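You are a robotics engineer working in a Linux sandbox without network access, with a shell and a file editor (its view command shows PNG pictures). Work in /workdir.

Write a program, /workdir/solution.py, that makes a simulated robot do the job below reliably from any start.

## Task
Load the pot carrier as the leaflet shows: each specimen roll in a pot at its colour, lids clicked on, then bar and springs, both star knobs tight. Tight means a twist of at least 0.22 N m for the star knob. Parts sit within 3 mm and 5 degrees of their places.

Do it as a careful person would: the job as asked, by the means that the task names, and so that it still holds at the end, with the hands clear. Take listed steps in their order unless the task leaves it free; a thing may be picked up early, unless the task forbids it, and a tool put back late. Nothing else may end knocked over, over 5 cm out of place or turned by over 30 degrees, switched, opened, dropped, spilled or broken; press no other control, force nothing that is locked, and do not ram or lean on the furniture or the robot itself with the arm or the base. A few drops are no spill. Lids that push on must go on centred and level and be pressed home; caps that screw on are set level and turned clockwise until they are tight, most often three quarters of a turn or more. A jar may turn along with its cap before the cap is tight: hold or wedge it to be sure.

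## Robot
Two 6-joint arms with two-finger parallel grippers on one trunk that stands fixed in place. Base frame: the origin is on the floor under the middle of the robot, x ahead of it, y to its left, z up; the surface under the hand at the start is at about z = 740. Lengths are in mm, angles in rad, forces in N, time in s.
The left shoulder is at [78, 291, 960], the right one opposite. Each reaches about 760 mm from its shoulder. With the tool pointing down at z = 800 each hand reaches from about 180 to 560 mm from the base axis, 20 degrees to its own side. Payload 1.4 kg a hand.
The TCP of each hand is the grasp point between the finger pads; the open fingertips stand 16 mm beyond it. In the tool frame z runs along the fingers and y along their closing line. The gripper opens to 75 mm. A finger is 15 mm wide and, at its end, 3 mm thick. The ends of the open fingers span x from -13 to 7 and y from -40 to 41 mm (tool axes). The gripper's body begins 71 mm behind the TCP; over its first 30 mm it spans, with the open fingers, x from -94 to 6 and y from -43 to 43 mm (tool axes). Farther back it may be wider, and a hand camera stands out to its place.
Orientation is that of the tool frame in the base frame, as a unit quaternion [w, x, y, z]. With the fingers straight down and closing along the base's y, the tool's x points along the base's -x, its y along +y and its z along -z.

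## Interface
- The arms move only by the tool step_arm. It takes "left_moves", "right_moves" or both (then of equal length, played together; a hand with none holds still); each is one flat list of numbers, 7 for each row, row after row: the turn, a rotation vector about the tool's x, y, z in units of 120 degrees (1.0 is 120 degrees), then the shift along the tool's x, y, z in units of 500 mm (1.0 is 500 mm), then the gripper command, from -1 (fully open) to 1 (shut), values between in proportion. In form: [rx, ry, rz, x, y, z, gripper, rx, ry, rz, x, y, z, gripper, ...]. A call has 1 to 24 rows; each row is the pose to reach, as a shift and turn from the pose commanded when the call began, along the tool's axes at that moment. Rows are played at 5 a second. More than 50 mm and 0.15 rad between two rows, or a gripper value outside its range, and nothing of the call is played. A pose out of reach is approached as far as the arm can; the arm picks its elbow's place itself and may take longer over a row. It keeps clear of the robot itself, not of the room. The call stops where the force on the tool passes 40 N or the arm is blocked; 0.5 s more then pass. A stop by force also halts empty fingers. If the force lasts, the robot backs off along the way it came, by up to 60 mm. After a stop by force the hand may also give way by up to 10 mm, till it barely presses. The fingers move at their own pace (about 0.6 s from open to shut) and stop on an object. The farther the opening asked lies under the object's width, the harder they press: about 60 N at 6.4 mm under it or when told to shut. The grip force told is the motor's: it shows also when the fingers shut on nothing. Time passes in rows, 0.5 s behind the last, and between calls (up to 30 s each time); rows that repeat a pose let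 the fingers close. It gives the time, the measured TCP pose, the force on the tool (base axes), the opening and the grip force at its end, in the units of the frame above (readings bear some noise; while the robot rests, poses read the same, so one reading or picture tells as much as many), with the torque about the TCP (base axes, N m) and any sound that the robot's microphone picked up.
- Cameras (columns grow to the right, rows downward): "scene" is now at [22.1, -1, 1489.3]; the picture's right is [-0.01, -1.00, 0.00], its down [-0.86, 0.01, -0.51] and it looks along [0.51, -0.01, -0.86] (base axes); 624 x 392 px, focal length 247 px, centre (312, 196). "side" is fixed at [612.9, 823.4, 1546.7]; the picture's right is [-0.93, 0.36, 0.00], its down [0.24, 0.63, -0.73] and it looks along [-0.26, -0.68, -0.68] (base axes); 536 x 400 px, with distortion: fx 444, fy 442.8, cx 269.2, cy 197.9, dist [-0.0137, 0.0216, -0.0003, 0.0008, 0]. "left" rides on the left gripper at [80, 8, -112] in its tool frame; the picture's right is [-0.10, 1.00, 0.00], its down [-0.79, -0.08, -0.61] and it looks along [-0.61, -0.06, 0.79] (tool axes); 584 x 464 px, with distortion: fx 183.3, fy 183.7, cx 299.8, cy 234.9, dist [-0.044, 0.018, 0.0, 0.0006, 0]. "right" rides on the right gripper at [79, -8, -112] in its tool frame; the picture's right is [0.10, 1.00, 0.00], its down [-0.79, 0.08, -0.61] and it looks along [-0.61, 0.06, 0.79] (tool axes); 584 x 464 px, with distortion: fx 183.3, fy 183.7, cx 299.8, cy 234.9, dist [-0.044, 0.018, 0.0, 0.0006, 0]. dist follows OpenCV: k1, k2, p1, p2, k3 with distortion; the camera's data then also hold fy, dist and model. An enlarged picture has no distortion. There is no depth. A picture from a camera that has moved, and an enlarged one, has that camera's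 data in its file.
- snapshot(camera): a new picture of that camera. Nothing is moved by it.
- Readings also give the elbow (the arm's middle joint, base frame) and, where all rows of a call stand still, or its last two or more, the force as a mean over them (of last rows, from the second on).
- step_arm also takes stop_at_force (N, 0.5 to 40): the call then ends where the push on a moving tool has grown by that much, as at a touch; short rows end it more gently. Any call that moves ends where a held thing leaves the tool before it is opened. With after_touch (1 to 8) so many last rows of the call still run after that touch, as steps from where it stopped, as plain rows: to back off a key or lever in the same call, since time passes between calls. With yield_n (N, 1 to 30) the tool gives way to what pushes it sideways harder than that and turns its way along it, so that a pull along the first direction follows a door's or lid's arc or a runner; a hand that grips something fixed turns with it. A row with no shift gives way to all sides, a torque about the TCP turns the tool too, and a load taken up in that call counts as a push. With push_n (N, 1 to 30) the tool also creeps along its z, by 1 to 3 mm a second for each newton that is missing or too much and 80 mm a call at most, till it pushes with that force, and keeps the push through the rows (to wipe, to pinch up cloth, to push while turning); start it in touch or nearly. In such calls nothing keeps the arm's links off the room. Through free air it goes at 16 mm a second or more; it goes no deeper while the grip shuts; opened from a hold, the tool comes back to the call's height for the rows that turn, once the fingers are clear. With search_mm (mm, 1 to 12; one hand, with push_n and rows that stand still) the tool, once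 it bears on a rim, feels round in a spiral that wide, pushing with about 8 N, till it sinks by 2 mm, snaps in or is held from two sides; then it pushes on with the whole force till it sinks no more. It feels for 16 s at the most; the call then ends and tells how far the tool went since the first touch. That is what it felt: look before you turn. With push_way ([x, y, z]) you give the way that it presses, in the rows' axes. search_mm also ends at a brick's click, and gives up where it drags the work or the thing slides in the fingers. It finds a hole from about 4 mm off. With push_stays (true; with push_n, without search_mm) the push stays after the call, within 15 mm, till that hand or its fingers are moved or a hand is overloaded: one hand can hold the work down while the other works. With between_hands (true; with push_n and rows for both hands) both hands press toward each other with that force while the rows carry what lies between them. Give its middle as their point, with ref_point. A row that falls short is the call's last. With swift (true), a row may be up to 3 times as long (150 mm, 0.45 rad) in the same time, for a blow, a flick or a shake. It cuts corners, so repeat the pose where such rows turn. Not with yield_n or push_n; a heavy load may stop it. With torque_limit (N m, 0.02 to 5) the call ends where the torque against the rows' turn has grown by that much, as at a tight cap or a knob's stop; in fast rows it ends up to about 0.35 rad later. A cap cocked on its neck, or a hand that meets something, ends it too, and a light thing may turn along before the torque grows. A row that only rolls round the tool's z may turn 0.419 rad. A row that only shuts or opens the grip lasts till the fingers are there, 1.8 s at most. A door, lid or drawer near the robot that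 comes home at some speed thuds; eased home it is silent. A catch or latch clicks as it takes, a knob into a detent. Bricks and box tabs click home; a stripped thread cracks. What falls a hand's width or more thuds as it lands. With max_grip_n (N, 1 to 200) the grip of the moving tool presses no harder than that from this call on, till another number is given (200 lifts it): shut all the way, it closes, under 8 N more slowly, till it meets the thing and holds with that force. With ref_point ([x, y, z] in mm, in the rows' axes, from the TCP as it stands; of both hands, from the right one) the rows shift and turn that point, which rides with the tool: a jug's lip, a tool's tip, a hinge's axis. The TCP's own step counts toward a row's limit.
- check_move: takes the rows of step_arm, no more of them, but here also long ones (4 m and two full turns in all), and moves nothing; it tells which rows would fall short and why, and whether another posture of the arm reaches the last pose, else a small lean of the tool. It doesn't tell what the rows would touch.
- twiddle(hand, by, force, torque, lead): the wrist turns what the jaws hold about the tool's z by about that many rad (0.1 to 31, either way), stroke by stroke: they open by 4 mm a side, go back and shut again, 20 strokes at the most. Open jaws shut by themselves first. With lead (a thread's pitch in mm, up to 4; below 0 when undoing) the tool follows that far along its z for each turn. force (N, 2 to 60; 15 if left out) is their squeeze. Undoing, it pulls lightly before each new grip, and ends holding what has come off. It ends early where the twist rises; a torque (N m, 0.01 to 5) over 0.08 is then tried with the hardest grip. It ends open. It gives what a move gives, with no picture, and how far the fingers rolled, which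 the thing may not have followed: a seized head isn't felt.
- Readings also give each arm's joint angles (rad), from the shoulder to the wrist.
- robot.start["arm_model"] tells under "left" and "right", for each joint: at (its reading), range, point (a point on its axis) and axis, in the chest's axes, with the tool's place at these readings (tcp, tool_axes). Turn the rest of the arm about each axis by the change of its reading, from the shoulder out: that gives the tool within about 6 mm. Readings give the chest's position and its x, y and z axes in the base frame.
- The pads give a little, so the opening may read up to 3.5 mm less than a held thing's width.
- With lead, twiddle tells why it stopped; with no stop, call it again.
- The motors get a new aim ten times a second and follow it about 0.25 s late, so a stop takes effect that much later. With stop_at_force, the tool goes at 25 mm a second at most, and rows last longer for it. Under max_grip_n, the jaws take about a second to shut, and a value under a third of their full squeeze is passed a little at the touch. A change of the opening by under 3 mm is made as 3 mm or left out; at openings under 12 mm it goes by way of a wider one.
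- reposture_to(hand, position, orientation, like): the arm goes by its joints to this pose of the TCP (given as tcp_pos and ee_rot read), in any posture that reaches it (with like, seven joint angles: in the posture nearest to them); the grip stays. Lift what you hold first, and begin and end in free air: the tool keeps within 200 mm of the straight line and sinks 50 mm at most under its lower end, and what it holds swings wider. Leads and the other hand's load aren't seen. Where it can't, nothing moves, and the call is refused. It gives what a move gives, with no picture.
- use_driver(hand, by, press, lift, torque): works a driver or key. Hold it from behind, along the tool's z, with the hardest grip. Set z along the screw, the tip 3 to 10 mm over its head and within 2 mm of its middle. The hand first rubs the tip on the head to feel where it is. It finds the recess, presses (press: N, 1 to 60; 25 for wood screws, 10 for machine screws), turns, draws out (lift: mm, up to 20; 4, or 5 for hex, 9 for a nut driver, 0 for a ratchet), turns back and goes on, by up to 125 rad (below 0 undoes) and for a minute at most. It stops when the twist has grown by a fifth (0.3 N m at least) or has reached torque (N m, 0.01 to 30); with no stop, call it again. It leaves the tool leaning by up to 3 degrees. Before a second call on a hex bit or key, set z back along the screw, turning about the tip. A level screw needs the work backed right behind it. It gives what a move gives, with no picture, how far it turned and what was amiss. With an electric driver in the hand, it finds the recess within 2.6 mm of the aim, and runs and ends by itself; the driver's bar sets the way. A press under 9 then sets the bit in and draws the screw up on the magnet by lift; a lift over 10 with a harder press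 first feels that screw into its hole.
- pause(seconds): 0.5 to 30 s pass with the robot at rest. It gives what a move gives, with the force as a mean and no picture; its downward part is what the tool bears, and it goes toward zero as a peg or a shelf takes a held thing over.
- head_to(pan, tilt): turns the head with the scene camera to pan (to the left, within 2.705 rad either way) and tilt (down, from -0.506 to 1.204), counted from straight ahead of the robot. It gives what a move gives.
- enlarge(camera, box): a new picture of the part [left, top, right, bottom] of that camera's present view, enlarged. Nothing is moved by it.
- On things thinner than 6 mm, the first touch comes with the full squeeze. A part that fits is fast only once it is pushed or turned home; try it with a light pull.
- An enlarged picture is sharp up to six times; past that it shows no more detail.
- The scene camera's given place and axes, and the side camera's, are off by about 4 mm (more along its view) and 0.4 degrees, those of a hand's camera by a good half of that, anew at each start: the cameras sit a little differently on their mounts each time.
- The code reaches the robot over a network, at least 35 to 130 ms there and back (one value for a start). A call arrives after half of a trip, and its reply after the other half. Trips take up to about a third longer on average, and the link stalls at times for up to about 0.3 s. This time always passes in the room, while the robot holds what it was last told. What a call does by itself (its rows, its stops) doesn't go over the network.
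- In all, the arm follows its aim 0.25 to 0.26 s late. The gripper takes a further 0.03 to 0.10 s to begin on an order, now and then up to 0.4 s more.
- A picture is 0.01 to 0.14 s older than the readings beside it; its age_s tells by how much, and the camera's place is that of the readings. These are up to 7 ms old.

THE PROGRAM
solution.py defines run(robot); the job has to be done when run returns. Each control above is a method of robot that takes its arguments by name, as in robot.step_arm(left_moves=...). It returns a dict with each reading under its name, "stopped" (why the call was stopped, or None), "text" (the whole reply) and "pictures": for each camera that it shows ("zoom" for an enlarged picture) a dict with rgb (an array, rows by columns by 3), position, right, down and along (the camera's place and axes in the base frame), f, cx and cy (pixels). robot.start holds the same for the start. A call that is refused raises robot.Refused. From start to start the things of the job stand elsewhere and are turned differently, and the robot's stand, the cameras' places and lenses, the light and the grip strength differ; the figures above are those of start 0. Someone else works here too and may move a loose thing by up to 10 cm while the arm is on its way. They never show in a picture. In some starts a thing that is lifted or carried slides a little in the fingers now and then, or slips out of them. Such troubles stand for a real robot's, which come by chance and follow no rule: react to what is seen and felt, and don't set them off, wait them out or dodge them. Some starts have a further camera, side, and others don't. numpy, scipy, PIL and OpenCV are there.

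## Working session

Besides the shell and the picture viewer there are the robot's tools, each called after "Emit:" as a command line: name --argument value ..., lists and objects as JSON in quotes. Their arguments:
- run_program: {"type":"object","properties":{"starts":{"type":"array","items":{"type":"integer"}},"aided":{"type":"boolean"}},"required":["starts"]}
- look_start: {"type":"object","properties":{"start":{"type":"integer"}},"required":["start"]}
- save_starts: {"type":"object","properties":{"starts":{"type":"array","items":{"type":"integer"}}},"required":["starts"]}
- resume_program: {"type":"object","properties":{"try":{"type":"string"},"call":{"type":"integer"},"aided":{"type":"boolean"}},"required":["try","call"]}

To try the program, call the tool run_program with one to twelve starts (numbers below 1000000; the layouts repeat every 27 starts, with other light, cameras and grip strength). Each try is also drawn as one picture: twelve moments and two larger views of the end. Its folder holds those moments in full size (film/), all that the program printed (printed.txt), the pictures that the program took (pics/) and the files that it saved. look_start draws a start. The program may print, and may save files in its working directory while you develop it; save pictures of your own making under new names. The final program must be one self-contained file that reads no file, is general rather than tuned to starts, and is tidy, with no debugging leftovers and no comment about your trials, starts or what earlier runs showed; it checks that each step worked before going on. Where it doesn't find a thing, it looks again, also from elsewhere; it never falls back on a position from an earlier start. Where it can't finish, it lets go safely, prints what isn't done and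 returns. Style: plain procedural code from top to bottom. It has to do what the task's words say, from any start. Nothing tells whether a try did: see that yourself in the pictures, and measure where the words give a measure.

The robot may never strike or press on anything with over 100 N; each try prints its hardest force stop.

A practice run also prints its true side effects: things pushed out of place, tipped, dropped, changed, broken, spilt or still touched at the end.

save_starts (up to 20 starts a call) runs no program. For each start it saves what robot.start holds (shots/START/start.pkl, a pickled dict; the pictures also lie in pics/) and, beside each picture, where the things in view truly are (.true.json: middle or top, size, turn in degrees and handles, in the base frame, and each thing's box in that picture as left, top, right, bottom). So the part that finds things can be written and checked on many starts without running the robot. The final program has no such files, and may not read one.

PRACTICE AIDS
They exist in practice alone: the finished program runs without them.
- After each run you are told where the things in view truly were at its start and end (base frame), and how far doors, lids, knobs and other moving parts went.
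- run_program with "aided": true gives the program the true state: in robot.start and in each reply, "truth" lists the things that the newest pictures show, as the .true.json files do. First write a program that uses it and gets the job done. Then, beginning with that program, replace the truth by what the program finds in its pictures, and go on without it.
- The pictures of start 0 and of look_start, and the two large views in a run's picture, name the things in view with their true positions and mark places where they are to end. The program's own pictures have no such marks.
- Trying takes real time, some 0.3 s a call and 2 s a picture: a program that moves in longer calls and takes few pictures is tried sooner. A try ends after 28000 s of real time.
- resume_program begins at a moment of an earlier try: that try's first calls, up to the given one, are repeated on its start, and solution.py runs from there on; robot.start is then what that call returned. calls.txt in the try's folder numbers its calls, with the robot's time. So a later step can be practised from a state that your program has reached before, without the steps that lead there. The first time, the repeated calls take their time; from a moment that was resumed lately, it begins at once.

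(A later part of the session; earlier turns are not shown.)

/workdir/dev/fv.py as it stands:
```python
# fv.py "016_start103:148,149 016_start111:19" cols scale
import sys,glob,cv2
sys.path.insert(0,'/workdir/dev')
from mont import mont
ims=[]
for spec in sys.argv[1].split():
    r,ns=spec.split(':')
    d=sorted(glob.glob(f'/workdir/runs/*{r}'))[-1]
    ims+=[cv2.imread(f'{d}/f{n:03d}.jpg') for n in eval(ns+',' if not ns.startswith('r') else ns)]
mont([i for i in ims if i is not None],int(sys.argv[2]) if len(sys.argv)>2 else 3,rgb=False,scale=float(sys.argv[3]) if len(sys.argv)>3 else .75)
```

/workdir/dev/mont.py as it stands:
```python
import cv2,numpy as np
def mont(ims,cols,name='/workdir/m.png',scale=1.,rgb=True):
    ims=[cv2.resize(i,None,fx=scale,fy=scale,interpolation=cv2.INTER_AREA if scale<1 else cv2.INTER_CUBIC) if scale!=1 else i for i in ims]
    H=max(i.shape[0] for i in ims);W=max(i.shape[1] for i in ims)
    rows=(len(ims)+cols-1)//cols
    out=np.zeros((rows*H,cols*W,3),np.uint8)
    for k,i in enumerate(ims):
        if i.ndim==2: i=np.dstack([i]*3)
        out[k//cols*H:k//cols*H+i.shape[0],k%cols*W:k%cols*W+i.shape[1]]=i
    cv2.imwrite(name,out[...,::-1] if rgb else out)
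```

Emit:
run_program --starts '[223,224,225,226,227,228,229,230,231,232,233,234]'

```text
start 223: the program ran to its end; ended at 822 s after 565 calls; force stops 0; side effects: none; picture: runs/034_start223/film.png
truly, at the start (base frame, mm): small test pot middle [60.0, 684.0, 780.0], turned 43.0 degrees; red specimen roll middle [160.0, 548.0, 772.0], turned -1.0 degrees; small test pot middle [180.0, 663.0, 780.0], turned 71.0 degrees; yellow specimen roll middle [-17.0, 587.0, 772.0], turned 26.0 degrees; small test pot middle [204.0, 829.0, 780.0], turned -20.0 degrees; green specimen roll middle [225.0, 500.0, 772.0], turned 150.0 degrees; small test pot middle [273.0, 576.0, 780.0], turned -134.0 degrees; blue specimen roll middle [84.0, 589.0, 772.0], turned 136.0 degrees; clamp bar middle [354.0, 311.0, 747.0], turned -45.0 degrees; clamp spring middle [466.0, 263.0, 750.0], turned 8.0 degrees; clamp spring middle [584.0, 65.0, 750.0], turned -2.0 degrees; test pot lid middle [559.0, 228.0, 748.0], turned -114.0 degrees; test pot lid middle [776.0, 143.0, 748.0], turned -47.0 degrees; test pot lid middle [616.0, 333.0, 748.0], turned 174.0 degrees; test pot lid middle [718.0, 197.0, 748.0], turned -58.0 degrees; star knob middle [443.0, 114.0, 752.0], turned -41.0 degrees
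truly, at the end (base frame, mm): small test pot middle [501.0, 348.0, 792.0], turned -82.0 degrees; red specimen roll middle [348.0, 500.0, 788.0], turned -45.0 degrees; small test pot middle [449.0, 398.0, 792.0], turned -34.0 degrees; yellow specimen roll middle [398.0, 450.0, 788.0], turned -55.0 degrees; small test pot middle [348.0, 500.0, 792.0], turned -126.0 degrees; green specimen roll middle [447.0, 396.0, 788.0], turned 121.0 degrees; small test pot middle [399.0, 449.0, 792.0], turned 101.0 degrees; blue specimen roll middle [502.0, 347.0, 788.0], turned 40.0 degrees; clamp bar middle [354.0, 311.0, 747.0], turned -45.0 degrees; clamp spring middle [466.0, 263.0, 750.0], turned 8.0 degrees; clamp spring middle [584.0, 65.0, 750.0], turned -2.0 degrees; test pot lid middle [348.0, 500.0, 831.0], turned -90.0 degrees; test pot lid middle [776.0, 143.0, 748.0], turned -47.0 degrees; test pot lid middle [449.0, 398.0, 831.0], turned 142.0 degrees; test pot lid middle [399.0, 449.0, 831.0], turned -39.0 degrees; star knob middle [443.0, 114.0, 752.0], turned -41.0 degrees
Mishap: the lid 2 is out of reach
Mishap: the lid 2 is out of reach
Mishap: the lid 2 is out of reach
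Mishap: the lid 2 is out of reach
Mishap: the lid 2 is out of reach
Mishap: the lid 2 is out of reach
Mishap: the lid 2 is out of reach
Mishap: the lid 2 is out of reach
Not done: lid 4 of 4 is not loaded; lid 4 of 4 is not fastened

start 224: the program ran to its end; ended at 1979 s after 1340 calls; force stops 0; side effects: none; picture: runs/034_start224/film.png
truly, at the start (base frame, mm): small test pot middle [482.0, 285.0, 780.0], turned 43.0 degrees; red specimen roll middle [340.0, 104.0, 772.0], turned 158.0 degrees; small test pot middle [432.0, 137.0, 780.0], turned 14.0 degrees; yellow specimen roll middle [388.0, 335.0, 772.0], turned 61.0 degrees; small test pot middle [675.0, 282.0, 780.0], turned 165.0 degrees; green specimen roll middle [286.0, 50.0, 772.0], turned 102.0 degrees; small test pot middle [545.0, 179.0, 780.0], turned -80.0 degrees; blue specimen roll middle [337.0, 197.0, 772.0], turned -169.0 degrees; clamp bar middle [388.0, -136.0, 747.0], turned -85.0 degrees; clamp spring middle [322.0, -329.0, 750.0], turned 94.0 degrees; clamp spring middle [281.0, -508.0, 750.0], turned 118.0 degrees; test pot lid middle [477.0, -313.0, 748.0], turned 171.0 degrees; test pot lid middle [391.0, -486.0, 748.0], turned -66.0 degrees; test pot lid middle [645.0, -319.0, 748.0], turned -148.0 degrees; test pot lid middle [549.0, -434.0, 748.0], turned -97.0 degrees; star knob middle [306.0, -394.0, 752.0], turned 150.0 degrees
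truly, at the end (base frame, mm): small test pot middle [499.0, -208.0, 792.0], turned -11.0 degrees; red specimen roll middle [498.0, 10.0, 788.0], turned 135.0 degrees; small test pot middle [500.0, -64.0, 792.0], turned -14.0 degrees; yellow specimen roll middle [499.0, -63.0, 788.0], turned 16.0 degrees; small test pot middle [500.0, 9.0, 792.0], turned -154.0 degrees; green specimen roll middle [500.0, -136.0, 788.0], turned 66.0 degrees; small test pot middle [500.0, -136.0, 792.0], turned -109.0 degrees; blue specimen roll middle [499.0, -209.0, 788.0], turned 136.0 degrees; clamp bar middle [499.0, -99.0, 846.0], turned -90.0 degrees; clamp spring middle [501.0, 65.0, 863.0], turned -161.0 degrees; clamp spring middle [500.0, -265.0, 863.0], turned -171.0 degrees; test pot lid middle [499.0, -208.0, 831.0], turned -55.0 degrees; test pot lid middle [500.0, 9.0, 831.0], turned -8.0 degrees; test pot lid middle [500.0, -136.0, 831.0], turned -108.0 degrees; test pot lid middle [500.0, -64.0, 831.0], turned -46.0 degrees; star knob middle [500.0, -265.0, 886.0], turned -148.0 degrees
The carrier is loaded.

start 225: the program ran to its end; ended at 2021 s after 1336 calls; force stops 0; side effects: none; picture: runs/034_start225/film.png
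truly, at the start (base frame, mm): small test pot middle [446.0, 377.0, 780.0], turned 167.0 degrees; red specimen roll middle [360.0, 188.0, 772.0], turned -175.0 degrees; small test pot middle [592.0, 256.0, 780.0], turned 56.0 degrees; yellow specimen roll middle [291.0, 352.0, 772.0], turned 108.0 degrees; small test pot middle [503.0, 261.0, 780.0], turned 71.0 degrees; green specimen roll middle [295.0, 51.0, 772.0], turned 23.0 degrees; small test pot middle [603.0, 168.0, 780.0], turned 134.0 degrees; blue specimen roll middle [367.0, 271.0, 772.0], turned 14.0 degrees; clamp bar middle [392.0, -64.0, 747.0], turned -80.0 degrees; clamp spring middle [323.0, -353.0, 750.0], turned -100.0 degrees; clamp spring middle [293.0, -393.0, 750.0], turned -33.0 degrees; test pot lid middle [524.0, -369.0, 748.0], turned -167.0 degrees; test pot lid middle [491.0, -472.0, 748.0], turned 65.0 degrees; test pot lid middle [615.0, -348.0, 748.0], turned -154.0 degrees; test pot lid middle [628.0, -495.0, 748.0], turned -47.0 degrees; star knob middle [517.0, -251.0, 752.0], turned 91.0 degrees
truly, at the end (base frame, mm): small test pot middle [499.0, -86.0, 792.0], turned 109.0 degrees; red specimen roll middle [500.0, 58.0, 788.0], turned 153.0 degrees; small test pot middle [500.0, -14.0, 792.0], turned 7.0 degrees; yellow specimen roll middle [497.0, -16.0, 788.0], turned 12.0 degrees; small test pot middle [499.0, -158.0, 792.0], turned 30.0 degrees; green specimen roll middle [495.0, -87.0, 788.0], turned -7.0 degrees; small test pot middle [500.0, 57.0, 792.0], turned 71.0 degrees; blue specimen roll middle [497.0, -158.0, 788.0], turned -49.0 degrees; clamp bar middle [500.0, -51.0, 846.0], turned -90.0 degrees; clamp spring middle [500.0, 115.0, 863.0], turned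 13.0 degrees; clamp spring middle [500.0, -216.0, 863.0], turned 11.0 degrees; test pot lid middle [500.0, 57.0, 831.0], turned -119.0 degrees; test pot lid middle [499.0, -158.0, 831.0], turned 123.0 degrees; test pot lid middle [500.0, -14.0, 831.0], turned -109.0 degrees; test pot lid middle [499.0, -86.0, 831.0], turned 4.0 degrees; star knob middle [500.0, -215.0, 886.0], turned 106.0 degrees
The carrier is loaded.

start 226: the program ran to its end; ended at 2389 s after 1795 calls; force stops 0; side effects: none; picture: runs/034_start226/film.png
truly, at the start (base frame, mm): small test pot middle [453.0, 346.0, 780.0], turned -17.0 degrees; red specimen roll middle [438.0, 139.0, 772.0], turned -93.0 degrees; small test pot middle [504.0, 157.0, 780.0], turned -68.0 degrees; yellow specimen roll middle [344.0, 371.0, 772.0], turned -66.0 degrees; small test pot middle [639.0, 246.0, 780.0], turned -145.0 degrees; green specimen roll middle [346.0, 148.0, 772.0], turned -2.0 degrees; small test pot middle [589.0, 137.0, 780.0], turned 18.0 degrees; blue specimen roll middle [410.0, 249.0, 772.0], turned -11.0 degrees; clamp bar middle [384.0, -87.0, 747.0], turned -89.0 degrees; clamp spring middle [350.0, -346.0, 750.0], turned -166.0 degrees; clamp spring middle [345.0, -507.0, 750.0], turned -142.0 degrees; test pot lid middle [463.0, -327.0, 748.0], turned 83.0 degrees; test pot lid middle [463.0, -436.0, 748.0], turned 152.0 degrees; test pot lid middle [709.0, -305.0, 748.0], turned -24.0 degrees; test pot lid middle [692.0, -455.0, 748.0], turned -173.0 degrees; star knob middle [387.0, -401.0, 752.0], turned 159.0 degrees
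truly, at the end (base frame, mm): small test pot middle [549.0, -208.0, 792.0], turned -81.0 degrees; red specimen roll middle [547.0, 8.0, 788.0], turned -125.0 degrees; small test pot middle [550.0, -135.0, 792.0], turned -92.0 degrees; yellow specimen roll middle [545.0, -64.0, 788.0], turned -151.0 degrees; small test pot middle [549.0, 8.0, 792.0], turned 153.0 degrees; green specimen roll middle [549.0, -137.0, 788.0], turned -40.0 degrees; small test pot middle [550.0, -64.0, 792.0], turned -14.0 degrees; blue specimen roll middle [547.0, -209.0, 788.0], turned -64.0 degrees; clamp bar middle [550.0, -100.0, 846.0], turned -90.0 degrees; clamp spring middle [550.0, 65.0, 863.0], turned -71.0 degrees; clamp spring middle [550.0, -264.0, 863.0], turned -103.0 degrees; test pot lid middle [550.0, -64.0, 831.0], turned 124.0 degrees; test pot lid middle [549.0, 8.0, 831.0], turned -157.0 degrees; test pot lid middle [549.0, -208.0, 831.0], turned 29.0 degrees; test pot lid middle [550.0, -135.0, 831.0], turned -122.0 degrees; star knob middle [550.0, 65.0, 886.0], turned -152.0 degrees
Mishap: the pot 3 does not go in
The carrier is loaded.

start 227: the program ran to its end; ended at 2384 s after 1565 calls; force stops 0; side effects: none; picture: runs/034_start227/film.png
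truly, at the start (base frame, mm): small test pot middle [548.0, 110.0, 780.0], turned -11.0 degrees; red specimen roll middle [397.0, 110.0, 772.0], turned -107.0 degrees; small test pot middle [516.0, 205.0, 780.0], turned -21.0 degrees; yellow specimen roll middle [490.0, 364.0, 772.0], turned 28.0 degrees; small test pot middle [776.0, 211.0, 780.0], turned -126.0 degrees; green specimen roll middle [359.0, -28.0, 772.0], turned 95.0 degrees; small test pot middle [636.0, -14.0, 780.0], turned -76.0 degrees; blue specimen roll middle [361.0, 181.0, 772.0], turned -134.0 degrees; clamp bar middle [474.0, -83.0, 747.0], turned -88.0 degrees; clamp spring middle [387.0, -407.0, 750.0], turned -140.0 degrees; clamp spring middle [350.0, -470.0, 750.0], turned 25.0 degrees; test pot lid middle [460.0, -319.0, 748.0], turned -90.0 degrees; test pot lid middle [565.0, -472.0, 748.0], turned 33.0 degrees; test pot lid middle [624.0, -316.0, 748.0], turned 101.0 degrees; test pot lid middle [711.0, -410.0, 748.0], turned -5.0 degrees; star knob middle [344.0, -282.0, 752.0], turned 99.0 degrees
truly, at the end (base frame, mm): small test pot middle [550.0, -137.0, 792.0], turned 15.0 degrees; red specimen roll middle [549.0, 7.0, 788.0], turned -85.0 degrees; small test pot middle [550.0, -208.0, 792.0], turned -34.0 degrees; yellow specimen roll middle [549.0, -65.0, 788.0], turned -90.0 degrees; small test pot middle [549.0, 7.0, 792.0], turned -134.0 degrees; green specimen roll middle [549.0, -137.0, 788.0], turned 71.0 degrees; small test pot middle [550.0, -64.0, 792.0], turned -101.0 degrees; blue specimen roll middle [548.0, -209.0, 788.0], turned 167.0 degrees; clamp bar middle [549.0, -100.0, 846.0], turned -90.0 degrees; clamp spring middle [550.0, -264.0, 863.0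], turned -105.0 degrees; clamp spring middle [551.0, 64.0, 863.0], turned 128.0 degrees; test pot lid middle [550.0, -137.0, 831.0], turned -98.0 degrees; test pot lid middle [549.0, 7.0, 831.0], turned 84.0 degrees; test pot lid middle [550.0, -64.0, 831.0], turned 162.0 degrees; test pot lid middle [550.0, -208.0, 831.0], turned 50.0 degrees; star knob middle [550.0, 65.0, 886.0], turned 165.0 degrees
Mishap: the spring 2 is not where it was
Mishap: the knob 1 slipped out of the hand
The carrier is loaded.

start 228: the program ran to its end; ended at 831 s after 345 calls; force stops 0; side effects: wf pot is still touched; picture: runs/034_start228/film.png
truly, at the start (base frame, mm): small test pot middle [613.0, 353.0, 780.0], turned -129.0 degrees; red specimen roll middle [279.0, 369.0, 772.0], turned -5.0 degrees; small test pot middle [458.0, 274.0, 780.0], turned -46.0 degrees; yellow specimen roll middle [390.0, 500.0, 772.0], turned -72.0 degrees; small test pot middle [701.0, 353.0, 780.0], turned -54.0 degrees; green specimen roll middle [362.0, 318.0, 772.0], turned 159.0 degrees; small test pot middle [634.0, 202.0, 780.0], turned 66.0 degrees; blue specimen roll middle [449.0, 385.0, 772.0], turned -38.0 degrees; clamp bar middle [379.0, 25.0, 747.0], turned -83.0 degrees; clamp spring middle [317.0, -91.0, 750.0], turned 0.0 degrees; clamp spring middle [278.0, -220.0, 750.0], turned -66.0 degrees; test pot lid middle [494.0, -192.0, 748.0], turned -16.0 degrees; test pot lid middle [352.0, -329.0, 748.0], turned -74.0 degrees; test pot lid middle [635.0, -93.0, 748.0], turned 28.0 degrees; test pot lid middle [587.0, -360.0, 748.0], turned -44.0 degrees; star knob middle [375.0, -201.0, 752.0], turned 0.0 degrees
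truly, at the end (base frame, mm): small test pot middle [500.0, -58.0, 792.0], turned 175.0 degrees; red specimen roll middle [279.0, 369.0, 772.0], turned -5.0 degrees; small test pot middle [-77.0, 522.0, 950.0], turned 35.0 degrees; yellow specimen roll middle [390.0, 500.0, 772.0], turned -72.0 degrees; small test pot middle [752.0, 436.0, 780.0], turned -4.0 degrees; green specimen roll middle [362.0, 318.0, 772.0], turned 159.0 degrees; small test pot middle [636.0, 201.0, 780.0], turned 66.0 degrees; blue specimen roll middle [449.0, 385.0, 772.0], turned -38.0 degrees; clamp bar middle [379.0, 25.0, 747.0], turned -83.0 degrees; clamp spring middle [317.0, -91.0, 750.0], turned 0.0 degrees; clamp spring middle [278.0, -220.0, 750.0], turned -66.0 degrees; test pot lid middle [494.0, -192.0, 748.0], turned -16.0 degrees; test pot lid middle [352.0, -329.0, 748.0], turned -74.0 degrees; test pot lid middle [635.0, -93.0, 748.0], turned 28.0 degrees; test pot lid middle [587.0, -360.0, 748.0], turned -44.0 degrees; star knob middle [375.0, -201.0, 752.0], turned 0.0 degrees
Mishap: the pot 1 is not in its place
Mishap: the pot 3 is not where it was
Mishap: the pot 2 is not where it was
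Mishap: the pot 3 is not where it was
Mishap: the pot 2 is not where it was
Mishap: the pot 3 is not where it was
Mishap: the pot 2 is not where it was
Mishap: the pot 3 is not where it was
Not done: pot 2 of 4 is not loaded; pot 3 of 4 is not loaded

start 229: the program ran to its end; ended at 2009 s after 1358 calls; force stops 0; side effects: none; picture: runs/034_start229/film.png
truly, at the start (base frame, mm): small test pot middle [515.0, 300.0, 780.0], turned 114.0 degrees; red specimen roll middle [444.0, 167.0, 772.0], turned 160.0 degrees; small test pot middle [627.0, 122.0, 780.0], turned 147.0 degrees; yellow specimen roll middle [428.0, 385.0, 772.0], turned -109.0 degrees; small test pot middle [681.0, 277.0, 780.0], turned -65.0 degrees; green specimen roll middle [369.0, 205.0, 772.0], turned -107.0 degrees; small test pot middle [609.0, 214.0, 780.0], turned -87.0 degrees; blue specimen roll middle [396.0, 273.0, 772.0], turned -57.0 degrees; clamp bar middle [396.0, -57.0, 747.0], turned -88.0 degrees; clamp spring middle [365.0, -333.0, 750.0], turned 90.0 degrees; clamp spring middle [312.0, -345.0, 750.0], turned 126.0 degrees; test pot lid middle [490.0, -270.0, 748.0], turned 134.0 degrees; test pot lid middle [380.0, -487.0, 748.0], turned -8.0 degrees; test pot lid middle [657.0, -267.0, 748.0], turned 148.0 degrees; test pot lid middle [674.0, -435.0, 748.0], turned -159.0 degrees; star knob middle [520.0, -377.0, 752.0], turned -68.0 degrees
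truly, at the end (base frame, mm): small test pot middle [550.0, -158.0, 792.0], turned 72.0 degrees; red specimen roll middle [547.0, 60.0, 788.0], turned 172.0 degrees; small test pot middle [549.0, 58.0, 792.0], turned 60.0 degrees; yellow specimen roll middle [548.0, -13.0, 788.0], turned -156.0 degrees; small test pot middle [549.0, -14.0, 792.0], turned -108.0 degrees; green specimen roll middle [548.0, -86.0, 788.0], turned -142.0 degrees; small test pot middle [550.0, -85.0, 792.0], turned -123.0 degrees; blue specimen roll middle [553.0, -156.0, 788.0], turned -111.0 degrees; clamp bar middle [549.0, -49.0, 846.0], turned -90.0 degrees; clamp spring middle [551.0, 116.0, 863.0], turned -151.0 degrees; clamp spring middle [550.0, -215.0, 863.0], turned -176.0 degrees; test pot lid middle [549.0, -14.0, 831.0], turned 131.0 degrees; test pot lid middle [550.0, -158.0, 831.0], turned -15.0 degrees; test pot lid middle [549.0, 58.0, 831.0], turned -179.0 degrees; test pot lid middle [550.0, -85.0, 831.0], turned -117.0 degrees; star knob middle [550.0, -215.0, 886.0], turned -52.0 degrees
The carrier is loaded.

start 230: the program ran to its end; ended at 1917 s after 1266 calls; force stops 0; side effects: none; picture: runs/034_start230/film.png
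truly, at the start (base frame, mm): small test pot middle [332.0, 328.0, 780.0], turned -20.0 degrees; red specimen roll middle [267.0, 184.0, 772.0], turned -40.0 degrees; small test pot middle [466.0, 222.0, 780.0], turned -104.0 degrees; yellow specimen roll middle [251.0, 405.0, 772.0], turned -98.0 degrees; small test pot middle [606.0, 349.0, 780.0], turned -38.0 degrees; green specimen roll middle [232.0, 45.0, 772.0], turned -54.0 degrees; small test pot middle [516.0, 299.0, 780.0], turned -156.0 degrees; blue specimen roll middle [241.0, 302.0, 772.0], turned -91.0 degrees; clamp bar middle [308.0, -36.0, 747.0], turned -97.0 degrees; clamp spring middle [381.0, -216.0, 750.0], turned 0.0 degrees; clamp spring middle [296.0, -288.0, 750.0], turned 142.0 degrees; test pot lid middle [588.0, -264.0, 748.0], turned -66.0 degrees; test pot lid middle [466.0, -319.0, 748.0], turned -123.0 degrees; test pot lid middle [641.0, -362.0, 748.0], turned 80.0 degrees; test pot lid middle [511.0, -435.0, 748.0], turned 41.0 degrees; star knob middle [383.0, -317.0, 752.0], turned -161.0 degrees
truly, at the end (base frame, mm): small test pot middle [450.0, -14.0, 792.0], turned -98.0 degrees; red specimen roll middle [450.0, 57.0, 788.0], turned -109.0 degrees; small test pot middle [449.0, -86.0, 792.0], turned -154.0 degrees; yellow specimen roll middle [448.0, -12.0, 788.0], turned -133.0 degrees; small test pot middle [451.0, 58.0, 792.0], turned -114.0 degrees; green specimen roll middle [449.0, -87.0, 788.0], turned -28.0 degrees; small test pot middle [449.0, -158.0, 792.0], turned 142.0 degrees; blue specimen roll middle [447.0, -157.0, 788.0], turned -121.0 degrees; clamp bar middle [451.0, -49.0, 846.0], turned -90.0 degrees; clamp spring middle [451.0, -215.0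, 863.0], turned 9.0 degrees; clamp spring middle [450.0, 115.0, 863.0], turned 116.0 degrees; test pot lid middle [449.0, -86.0, 831.0], turned -35.0 degrees; test pot lid middle [451.0, 58.0, 831.0], turned -72.0 degrees; test pot lid middle [449.0, -158.0, 831.0], turned 160.0 degrees; test pot lid middle [450.0, -14.0, 831.0], turned 106.0 degrees; star knob middle [450.0, 115.0, 886.0], turned -79.0 degrees
The carrier is loaded.

start 231: the program ran to its end; ended at 1933 s after 1301 calls; force stops 0; side effects: none; picture: runs/034_start231/film.png
truly, at the start (base frame, mm): small test pot middle [300.0, 382.0, 780.0], turned -134.0 degrees; red specimen roll middle [260.0, 303.0, 772.0], turned -47.0 degrees; small test pot middle [413.0, 288.0, 780.0], turned -37.0 degrees; yellow specimen roll middle [403.0, 411.0, 772.0], turned 98.0 degrees; small test pot middle [521.0, 466.0, 780.0], turned 129.0 degrees; green specimen roll middle [318.0, 299.0, 772.0], turned 83.0 degrees; small test pot middle [522.0, 212.0, 780.0], turned -52.0 degrees; blue specimen roll middle [266.0, 502.0, 772.0], turned 118.0 degrees; clamp bar middle [338.0, 31.0, 747.0], turned -96.0 degrees; clamp spring middle [209.0, -165.0, 750.0], turned -72.0 degrees; clamp spring middle [312.0, -389.0, 750.0], turned 120.0 degrees; test pot lid middle [424.0, -172.0, 748.0], turned -25.0 degrees; test pot lid middle [411.0, -305.0, 748.0], turned 37.0 degrees; test pot lid middle [549.0, -142.0, 748.0], turned -105.0 degrees; test pot lid middle [517.0, -294.0, 748.0], turned -94.0 degrees; star knob middle [257.0, -256.0, 752.0], turned 79.0 degrees
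truly, at the end (base frame, mm): small test pot middle [449.0, -58.0, 792.0], turned 99.0 degrees; red specimen roll middle [449.0, 158.0, 788.0], turned -49.0 degrees; small test pot middle [450.0, 14.0, 792.0], turned -108.0 degrees; yellow specimen roll middle [449.0, 84.0, 788.0], turned 52.0 degrees; small test pot middle [449.0, 158.0, 792.0], turned 39.0 degrees; green specimen roll middle [447.0, 16.0, 788.0], turned 48.0 degrees; small test pot middle [450.0, 85.0, 792.0], turned -94.0 degrees; blue specimen roll middle [448.0, -58.0, 788.0], turned 8.0 degrees; clamp bar middle [450.0, 51.0, 846.0], turned -90.0 degrees; clamp spring middle [449.0, -114.0, 863.0], turned 25.0 degrees; clamp spring middle [449.0, 215.0, 863.0], turned -93.0 degrees; test pot lid middle [449.0, -58.0, 831.0], turned 104.0 degrees; test pot lid middle [450.0, 85.0, 831.0], turned 82.0 degrees; test pot lid middle [450.0, 14.0, 831.0], turned -78.0 degrees; test pot lid middle [449.0, 158.0, 831.0], turned -45.0 degrees; star knob middle [450.0, -115.0, 886.0], turned 39.0 degrees
Mishap: the pot 1 is not where it was
The carrier is loaded.

start 232: the program ran to its end; ended at 2076 s after 1333 calls; force stops 0; side effects: none; picture: runs/034_start232/film.png
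truly, at the start (base frame, mm): small test pot middle [322.0, 164.0, 780.0], turned 148.0 degrees; red specimen roll middle [426.0, 181.0, 772.0], turned -160.0 degrees; small test pot middle [511.0, 169.0, 780.0], turned -88.0 degrees; yellow specimen roll middle [440.0, 349.0, 772.0], turned -120.0 degrees; small test pot middle [486.0, 256.0, 780.0], turned -133.0 degrees; green specimen roll middle [418.0, 122.0, 772.0], turned 43.0 degrees; small test pot middle [569.0, 257.0, 780.0], turned 141.0 degrees; blue specimen roll middle [377.0, 351.0, 772.0], turned 154.0 degrees; clamp bar middle [357.0, -133.0, 747.0], turned -82.0 degrees; clamp spring middle [348.0, -405.0, 750.0], turned -170.0 degrees; clamp spring middle [309.0, -449.0, 750.0], turned 164.0 degrees; test pot lid middle [470.0, -313.0, 748.0], turned -80.0 degrees; test pot lid middle [541.0, -423.0, 748.0], turned -93.0 degrees; test pot lid middle [608.0, -339.0, 748.0], turned -153.0 degrees; test pot lid middle [699.0, -412.0, 748.0], turned 110.0 degrees; star knob middle [365.0, -355.0, 752.0], turned -167.0 degrees
truly, at the end (base frame, mm): small test pot middle [501.0, -86.0, 792.0], turned 139.0 degrees; red specimen roll middle [501.0, 58.0, 788.0], turned -147.0 degrees; small test pot middle [499.0, 58.0, 792.0], turned 145.0 degrees; yellow specimen roll middle [499.0, -15.0, 788.0], turned -162.0 degrees; small test pot middle [500.0, -158.0, 792.0], turned -172.0 degrees; green specimen roll middle [498.0, -85.0, 788.0], turned 19.0 degrees; small test pot middle [500.0, -14.0, 792.0], turned 92.0 degrees; blue specimen roll middle [501.0, -162.0, 788.0], turned 54.0 degrees; clamp bar middle [499.0, -50.0, 846.0], turned -90.0 degrees; clamp spring middle [499.0, -215.0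, 863.0], turned -78.0 degrees; clamp spring middle [500.0, 115.0, 863.0], turned -59.0 degrees; test pot lid middle [499.0, 58.0, 831.0], turned -40.0 degrees; test pot lid middle [500.0, -14.0, 831.0], turned -40.0 degrees; test pot lid middle [501.0, -86.0, 831.0], turned -110.0 degrees; test pot lid middle [500.0, -158.0, 831.0], turned 73.0 degrees; star knob middle [500.0, 115.0, 886.0], turned -94.0 degrees
The carrier is loaded.

start 233: the program ran to its end; ended at 2104 s after 1451 calls; force stops 0; side effects: none; picture: runs/034_start233/film.png
truly, at the start (base frame, mm): small test pot middle [436.0, 200.0, 780.0], turned -46.0 degrees; red specimen roll middle [346.0, 110.0, 772.0], turned -14.0 degrees; small test pot middle [540.0, 142.0, 780.0], turned 152.0 degrees; yellow specimen roll middle [465.0, 274.0, 772.0], turned -116.0 degrees; small test pot middle [592.0, 254.0, 780.0], turned 167.0 degrees; green specimen roll middle [444.0, 130.0, 772.0], turned 158.0 degrees; small test pot middle [637.0, 30.0, 780.0], turned -169.0 degrees; blue specimen roll middle [358.0, 165.0, 772.0], turned 111.0 degrees; clamp bar middle [442.0, -108.0, 747.0], turned -102.0 degrees; clamp spring middle [351.0, -213.0, 750.0], turned 141.0 degrees; clamp spring middle [383.0, -454.0, 750.0], turned -120.0 degrees; test pot lid middle [527.0, -352.0, 748.0], turned -93.0 degrees; test pot lid middle [471.0, -471.0, 748.0], turned 166.0 degrees; test pot lid middle [657.0, -368.0, 748.0], turned 54.0 degrees; test pot lid middle [585.0, -463.0, 748.0], turned -4.0 degrees; star knob middle [444.0, -348.0, 752.0], turned -66.0 degrees
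truly, at the end (base frame, mm): small test pot middle [549.0, -208.0, 792.0], turned -139.0 degrees; red specimen roll middle [546.0, 9.0, 788.0], turned -36.0 degrees; small test pot middle [550.0, -135.0, 792.0], turned 85.0 degrees; yellow specimen roll middle [547.0, -62.0, 788.0], turned -149.0 degrees; small test pot middle [549.0, 8.0, 792.0], turned 174.0 degrees; green specimen roll middle [549.0, -135.0, 788.0], turned 128.0 degrees; small test pot middle [549.0, -64.0, 792.0], turned 173.0 degrees; blue specimen roll middle [549.0, -207.0, 788.0], turned 58.0 degrees; clamp bar middle [550.0, -99.0, 846.0], turned -90.0 degrees; clamp spring middle [551.0, -265.0, 863.0], turned 129.0 degrees; clamp spring middle [550.0, 64.0, 863.0], turned -34.0 degrees; test pot lid middle [549.0, 8.0, 831.0], turned -48.0 degrees; test pot lid middle [549.0, -64.0, 831.0], turned -133.0 degrees; test pot lid middle [549.0, -208.0, 831.0], turned 23.0 degrees; test pot lid middle [550.0, -135.0, 831.0], turned 56.0 degrees; star knob middle [550.0, -265.0, 886.0], turned -96.0 degrees
Mishap: the left arm was stopped on its way (stopped in row 19 (left hand): the held thing left the tool; the commanded pose is now the measured one)
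Mishap: the right arm was stopped on its way (stopped in row 22 (right hand): the held thing left the tool; the commanded pose is now the measured one)
The carrier is loaded.

start 234: the program ran to its end; ended at 2456 s after 1664 calls; force stops 0; side effects: none; picture: runs/034_start234/film.png
truly, at the start (base frame, mm): small test pot middle [537.0, 302.0, 780.0], turned -1.0 degrees; red specimen roll middle [387.0, 113.0, 772.0], turned -61.0 degrees; small test pot middle [537.0, 138.0, 780.0], turned -97.0 degrees; yellow specimen roll middle [438.0, 226.0, 772.0], turned 24.0 degrees; small test pot middle [813.0, 235.0, 780.0], turned -98.0 degrees; green specimen roll middle [469.0, 136.0, 772.0], turned 2.0 degrees; small test pot middle [655.0, 189.0, 780.0], turned -50.0 degrees; blue specimen roll middle [402.0, 308.0, 772.0], turned 130.0 degrees; clamp bar middle [484.0, -130.0, 747.0], turned -96.0 degrees; clamp spring middle [428.0, -349.0, 750.0], turned 175.0 degrees; clamp spring middle [389.0, -562.0, 750.0], turned -164.0 degrees; test pot lid middle [577.0, -344.0, 748.0], turned -115.0 degrees; test pot lid middle [558.0, -458.0, 748.0], turned -80.0 degrees; test pot lid middle [777.0, -383.0, 748.0], turned 52.0 degrees; test pot lid middle [667.0, -437.0, 748.0], turned -52.0 degrees; star knob middle [458.0, -414.0, 752.0], turned -76.0 degrees
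truly, at the end (base frame, mm): small test pot middle [599.0, -208.0, 792.0], turned -125.0 degrees; red specimen roll middle [595.0, 7.0, 788.0], turned -42.0 degrees; small test pot middle [599.0, -136.0, 792.0], turned -164.0 degrees; yellow specimen roll middle [599.0, -64.0, 788.0], turned -6.0 degrees; small test pot middle [600.0, 8.0, 792.0], turned -116.0 degrees; green specimen roll middle [597.0, -136.0, 788.0], turned -28.0 degrees; small test pot middle [600.0, -64.0, 792.0], turned -79.0 degrees; blue specimen roll middle [599.0, -207.0, 788.0], turned 56.0 degrees; clamp bar middle [600.0, -100.0, 846.0], turned -90.0 degrees; clamp spring middle [600.0, 65.0, 863.0], turned -133.0 degrees; clamp spring middle [599.0, -264.0, 863.0], turned -121.0 degrees; test pot lid middle [600.0, -64.0, 831.0], turned -74.0 degrees; test pot lid middle [600.0, 8.0, 831.0], turned -31.0 degrees; test pot lid middle [599.0, -208.0, 831.0], turned 17.0 degrees; test pot lid middle [599.0, -136.0, 831.0], turned -2.0 degrees; star knob middle [600.0, 65.0, 886.0], turned -25.0 degrees
The carrier is loaded.
```

```bash
cd /workdir; grep -n "MISHAP\|fetch\|placed\|drag" runs/034_start228/log.txt | cut -c1-220 | head -50; echo; grep -n "MISHAP\|fetch lid\|drag\|lid off" runs/034_start223/log.txt | cut -c1-260 | head -30
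```

```text
16:fetch pot 4 [612.55 354.74 780.  ] 0 0.48 left [ 0. 30.] False
40:placed pot 4 True [-0.43 -0.11  0.  ] [0. 0. 0.] 173.0
42:fetch pot 1 [457.17 275.18 780.  ] 0 0.38 left [36. 20.] False
61:placed pot 1 False [0. 0. 0.] [0. 0. 0.] 244.4
62:MISHAP the pot 1 is not in its place 244.4 {'call': 77, 'pic': 68} 
93:fetch pot 3 [634.26 202.49 780.  ] 0 0.56 left [-12.  30.] False
96:MISHAP the pot 3 is not where it was 522.8 {'call': 110, 'pic': 115} 
103:fetch pot 2 [700.12 354.78 780.  ] 0 2.62 left [ 0. 45.] False
106:MISHAP the pot 2 is not where it was 581.0 {'call': 119, 'pic': 128} 
109:fetch pot 3 [638.96 202.07 780.  ] 0 1.38 left [-12.  40.] False
112:MISHAP the pot 3 is not where it was 619.4 {'call': 125, 'pic': 137} 
119:fetch pot 2 [726.23 382.61 780.  ] 0 3.71 left [ 0. 55.] (array([528.55, 440.87, 740.  ]), array([0., 0., 1.]))
122:MISHAP the pot 2 is not where it was 678.3 {'call': 134, 'pic': 150} 
125:fetch pot 3 [636.58 202.11 780.  ] 0 2.24 left [-12.  30.] False
128:MISHAP the pot 3 is not where it was 714.2 {'call': 140, 'pic': 159} 
135:fetch pot 2 [746.32 423.88 780.  ] 0 4.3 left [ 0. 65.] (array([528.1 , 441.02, 740.  ]), array([0., 0., 1.]))
138:MISHAP the pot 2 is not where it was 777.9 {'call': 150, 'pic': 172} 
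141:fetch pot 3 [635.49 202.44 780.  ] 0 2.88 left [-12.  40.] False
144:MISHAP the pot 3 is not where it was 815.5 {'call': 156, 'pic': 181} 

207:fetch lid 3 [561.27 224.2  748.  ] 0 0.63 left [-24.  15.] False
237:fetch lid 1 [720.58 190.72 748.  ] 0 3.68 left [ 0. 50.] (array([177.06, 678.57, 740.  ]), array([0., 0., 1.]))
253:fetch lid 1 [175.93 680.57 748.  ] 0 0.31 left [0. 5.] False
288:fetch lid 4 [619.54 328.53 748.  ] 0 1.49 left [36. 25.] False
316:fetch lid 2 [778.22 136.6  748.  ] 0 inf None None False
317:   drag plan inf None
318:MISHAP the lid 2 is out of reach 770.2 {'call': 313, 'pic': 200} 
320:fetch lid 2 [778.13 136.66 748.  ] 0 inf None None False
321:   drag plan inf None
322:MISHAP the lid 2 is out of reach 785.6 {'call': 315, 'pic': 207} 
323:fetch lid 2 [778.11 136.68 748.  ] 0 inf None None False
324:   drag plan inf None
325:MISHAP the lid 2 is out of reach 785.6 {'call': 315, 'pic': 214} 
326:fetch lid 2 [778.09 136.68 748.  ] 0 inf None None False
327:   drag plan inf None
328:MISHAP the lid 2 is out of reach 785.6 {'call': 315, 'pic': 221} 
329:fetch lid 2 [778.11 136.69 748.  ] 0 inf None None False
330:   drag plan inf None
331:MISHAP the lid 2 is out of reach 785.6 {'call': 315, 'pic': 228} 
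332:fetch lid 2 [778.1  136.71 748.  ] 0 inf None None False
333:   drag plan inf None
334:MISHAP the lid 2 is out of reach 785.6 {'call': 315, 'pic': 235} 
335:fetch lid 2 [778.1  136.71 748.  ] 0 inf None None False
336:   drag plan inf None
337:MISHAP the lid 2 is out of reach 785.6 {'call': 315, 'pic': 242} 
338:fetch lid 2 [778.1  136.73 748.  ] 0 inf None None False
339:   drag plan inf None
340:MISHAP the lid 2 is out of reach 785.6 {'call': 315, 'pic': 249} 
```

View /workdir/runs/034_start228/film.png

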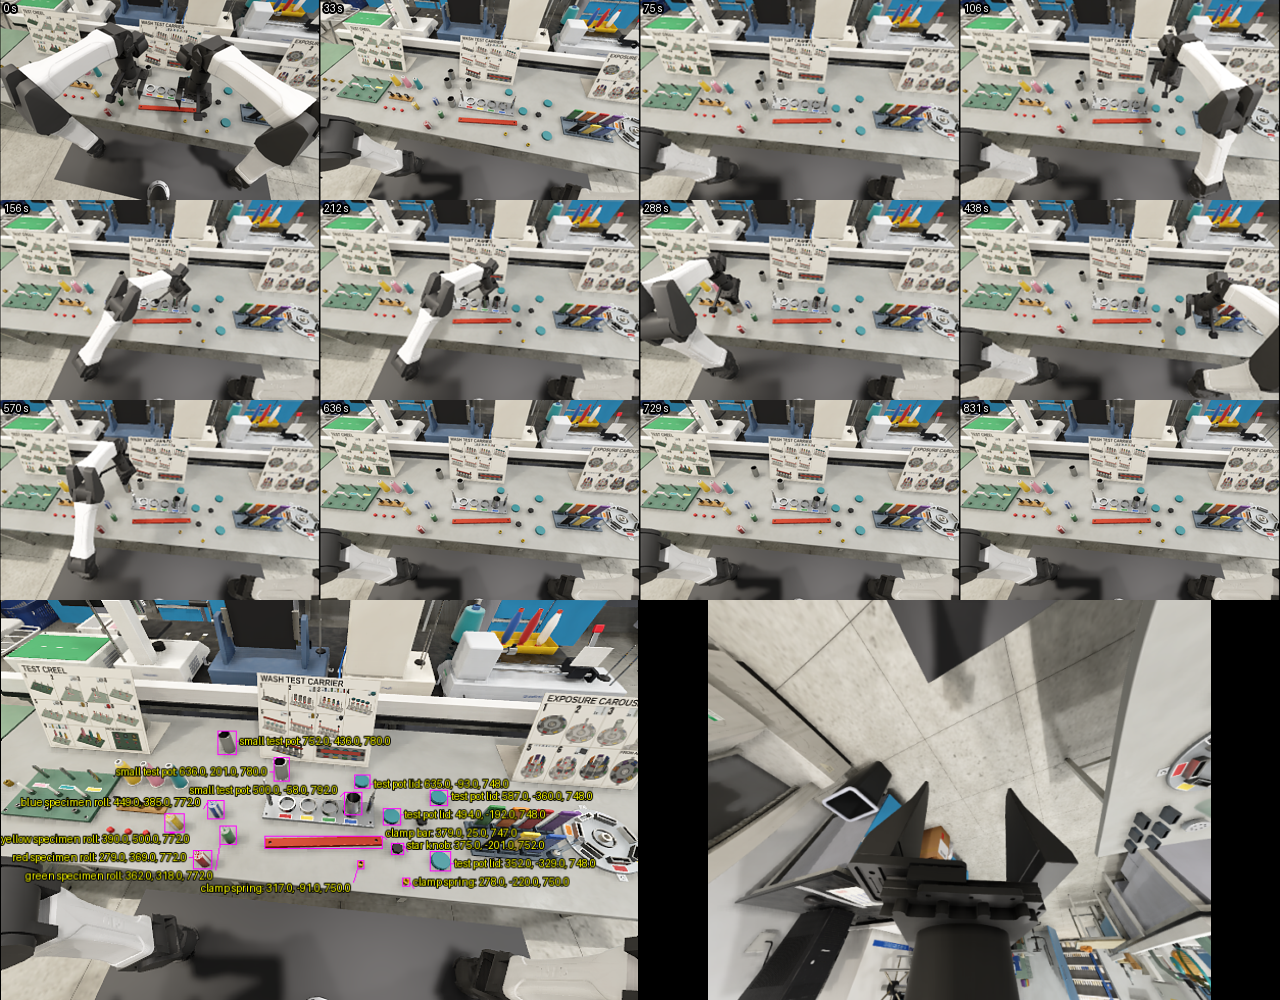

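```bash
cd /workdir && sed -n 40,64p runs/034_start228/log.txt | cut -c1-260; ls runs/034_start228 | grep -v "^[vf][0-9]" | head -20; cat dev/debug.py | sed -n 1,60p
```

```text
placed pot 4 True [-0.43 -0.11  0.  ] [0. 0. 0.] 173.0
checkpoint load_pot108 173.0 cpu 18 rss 257
fetch pot 1 [457.17 275.18 780.  ] 0 0.38 left [36. 20.] False
   way 0.5 [[488.0, -37.0, 849.0], [467.0, -18.0, 993.0], [448.0, 267.0, 993.0], [446.0, 266.0, 868.0]]
   look 56 {'pot 1': (1.0, 0.99)}
   head 58 {}
   look 60 {'pot 1': (1.0, 0.97)}
   settle 0 1.58
   look 62 {'yellow roll': (1.0, 0.52), 'pot 1': (1.0, 0.85)}
   settle 0 0.52
   call 116 t 193.2 left 6 {'max_grip_n': 45} F [-0.5, 0.1, 0.8] M [-0.01, -0.05, 0.01] w 44.9 42.0 None []
   yaw -24 0.04
   low way [94, 94, 94, 106, 106, 106, 106, 106, 109, 124, 124, 122, 122]
   look 64 {'carrier': (0.81, 0.95), 'pot 1': (0.77, 0.9)}
   in hand [0.77 0.9 ] [0.3  0.03 1.46] [-0.03 -0.37  0.  ]
   call 122 t 206.1 left 4 {} F [-1.3, 1.0, 0.1] M [0.02, 0.0, 0.0] w 7.3 0.1 stopped in row 4 (left hand): the held thing left the tool; the commanded pose is now the measured one []
   settle 6 1.38
   settle 6 1.21
   look 66 {'carrier': (0.98, 0.93), 'pot 1': (0.8, 0.1)}
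   way 0.49 [[485.0, 35.0, 855.0], [461.0, 51.0, 964.0], [-67.0, 517.0, 1003.0], [-67.0, 517.0, 1003.0]]
   head 68 {'pot 1': (1.0, 0.0)}
placed pot 1 False [0. 0. 0.] [0. 0. 0.] 244.4
MISHAP the pot 1 is not in its place 244.4 {'call': 77, 'pic': 68} 
  found pot 1 False [500.55  17.48 758.  ]
  inspect [501.65  13.23 797.76]
c014.png
c075.png
c079.png
c081.png
c083.png
c085.png
c087.png
c089.png
c091.png
c093.png
c095.png
c097.png
c099.png
c106.png
c113.png
c122.png
c126.png
c135.png
c144.png
c148.png
import sys, zlib, pickle, time, copy, traceback
np.set_printoptions(precision=2, suppress=True, linewidth=200)
DEBUG = True
LOGF = open('log.txt', 'w', buffering=1)
JOINTF = open('joints.txt', 'w', buffering=1)
COUNT = {'call': 0, 'pic': 0}
def log(*a): print(*a, file=LOGF)
def trace(hand, n, options, reply):
    COUNT['call'] += 1
    a = arms[hand]; qa = solve_joints(hand, a['aim'])
    if qa is not None: print(COUNT['call'] + COUNT['pic'], reply['time_s'], SIDE[hand], n, a['load'], *np.round(np.degrees(np.r_[qa, a['read'], a['goal'], a['sag']]), 3), *np.round(a['way'], 2), sys._getframe(3).f_code.co_name, sys._getframe(min(5, len(traceback.extract_stack()) - 1)).f_code.co_name, file=JOINTF)
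    extra = [l for l in reply['text'].split('\n') if not l.startswith(('time_s', 'left_', 'right_', 'chest', 'head', 'left joints', 'right joints', 'stops so far', 'stopped in'))]
    if extra or options or reply['stopped']:
        log('   call', COUNT['call'] + COUNT['pic'], 't', reply['time_s'], hand, n, options, 'F', reply[hand + '_wrist_force'], 'M', reply[hand + '_moment'], 'w', reply[hand + '_gripper_width'], reply[hand + '_gripper_force'], reply['stopped'], extra)
def record(view):
    COUNT['pic'] += 1
    view['number'] = COUNT['pic']
    state = dict(belief=belief, arms=arms, things={n: {k: v for k, v in t.items()} for n, t in things.items()}, cams=HAND_CAMERA,
                 view={k: v for k, v in view.items() if k not in ('rgb', 'channels')}, jpg=cv2.imencode('.png', np.clip(view['rgb'] * 128, 0, 255).astype(np.uint8))[1])
    state['belief'] = {**belief, 'cov': belief['cov'].astype(np.float32)}
    if KEEP: pickle.dump(state, open('v%03d.pkl' % COUNT['pic'], 'wb'))
def show(view, text=''):
    im = np.clip(view['rgb'] * 150, 0, 255).astype(np.uint8)
    for l in view.get('lines', []):
        for p, g in zip(l['pixels'], l['good']): cv2.circle(im, tuple(int(x) for x in p * 8), 7, (0, 255, 0) if g else (255, 0, 255), -1, cv2.LINE_AA, 3)
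    cv2.putText(im, f"{view['number']} {text}", (4, 16), 0, .55, (255, 255, 0), 2)
    cv2.imwrite('f%03d.jpg' % view['number'], im[..., ::-1], [cv2.IMWRITE_JPEG_QUALITY, 88])
KEEP = True
VERBOSE = False
def checkpoint(tag):
    pickle.dump(dict(loaded=loaded, fastened=fastened, belief=belief, arms=arms, things=things, cams=HAND_CAMERA, room={'z': zlib.compress(pickle.dumps(room), 1)}, snaps=link['snaps'], failed=failed_holds, count=COUNT, reply={k: v for k, v in link['reply'].items() if k != 'pictures'}), open(f'cp_{tag}.pkl', 'wb'))
def restore(robot, path):
    S = pickle.load(open(path, 'rb'))
    belief.update(S['belief']); arms.update(S['arms']); things.update(S['things']); HAND_CAMERA.update(S['cams']); room.update(pickle.loads(zlib.decompress(S['room']['z']))); loaded.update(S['loaded']); fastened.update(S['fastened'])
    link.update(robot=robot, reply=S['reply'], snaps=S['snaps'])
def exerted(hand):
    """Force and torque that the pads exert, told from how far the joints are held off their aims."""
    arm = arms[hand]
    aim = solve_joints(hand, arm["aim"])
    torques = STIFFNESS * ((arm["q"] if aim is None else aim) - arm["q"] - arm["sag"] - LAG * arm["way"])
    weights = 1 / (STIFFNESS * LAG)
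    return np.linalg.lstsq(np.vstack([levers(hand, arm["q"]) * weights[:, None], np.diag([0.1, 0.1, 0.1, 8, 8, 0.5])]),
                           np.r_[torques * weights, np.zeros(6)])[0]

def overtighten(hand, tool_at, last, x):
    if not OVERTIGHTEN or x < 0: return
    T = where(hand); yaw = np.arctan2(-T[0, 1], T[1, 1]) - 0.05
    for k in range(30):
        yaw -= 0.05
        reply = follow(hand, [tool_at(yaw)], free=False, push=1.5)
        log('   over', k, reply[hand + '_moment'], exerted(hand), reply['stopped'])
        if reply['stopped'] or reply[hand + '_moment'][2] > 1.0: break
OVERTIGHTEN = False

STOP_AFTER = None
def sabotage(hand, name): pass
def resume(robot): pass
def show_clutter(heights):
    im = cv2.applyColorMap(np.nan_to_num(heights).astype(np.uint8), cv2.COLORMAP_JET); im[heights == 0] = 255; im[np.isnan(heights)] = 150
```

```bash
cd /workdir && python3 dev/fv.py "034_start228:63,64,65,66,97,98" 3 0.75 2>&1 | tail -2; sed -n 112,135p runs/034_start228/calls.txt | cut -c1-140; ls runs/034_start228/f0[6-7]*.jpg | tr '\n' ' ' | sed 's#runs/034_start228/##g'
```

```text
112 188.0 s step_arm
113 188.0 s snapshot
114 188.2 s enlarge
115 190.7 s step_arm
116 190.8 s snapshot
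117 190.9 s enlarge
118 193.2 s step_arm
119 194.8 s step_arm
120 200.5 s step_arm
121 204.1 s step_arm
122 204.1 s snapshot
123 204.3 s enlarge
124 206.1 s step_arm
125 207.3 s step_arm
126 208.5 s step_arm
127 209.5 s step_arm
128 210.5 s step_arm
129 211.5 s step_arm
130 212.5 s step_arm
131 213.5 s step_arm
132 214.4 s step_arm
133 215.4 s step_arm
134 216.4 s step_arm
135 217.3 s step_arm
f060.jpg f061.jpg f062.jpg f063.jpg f064.jpg f065.jpg f066.jpg f068.jpg f076.jpg f077.jpg f078.jpg f079.jpg 
```

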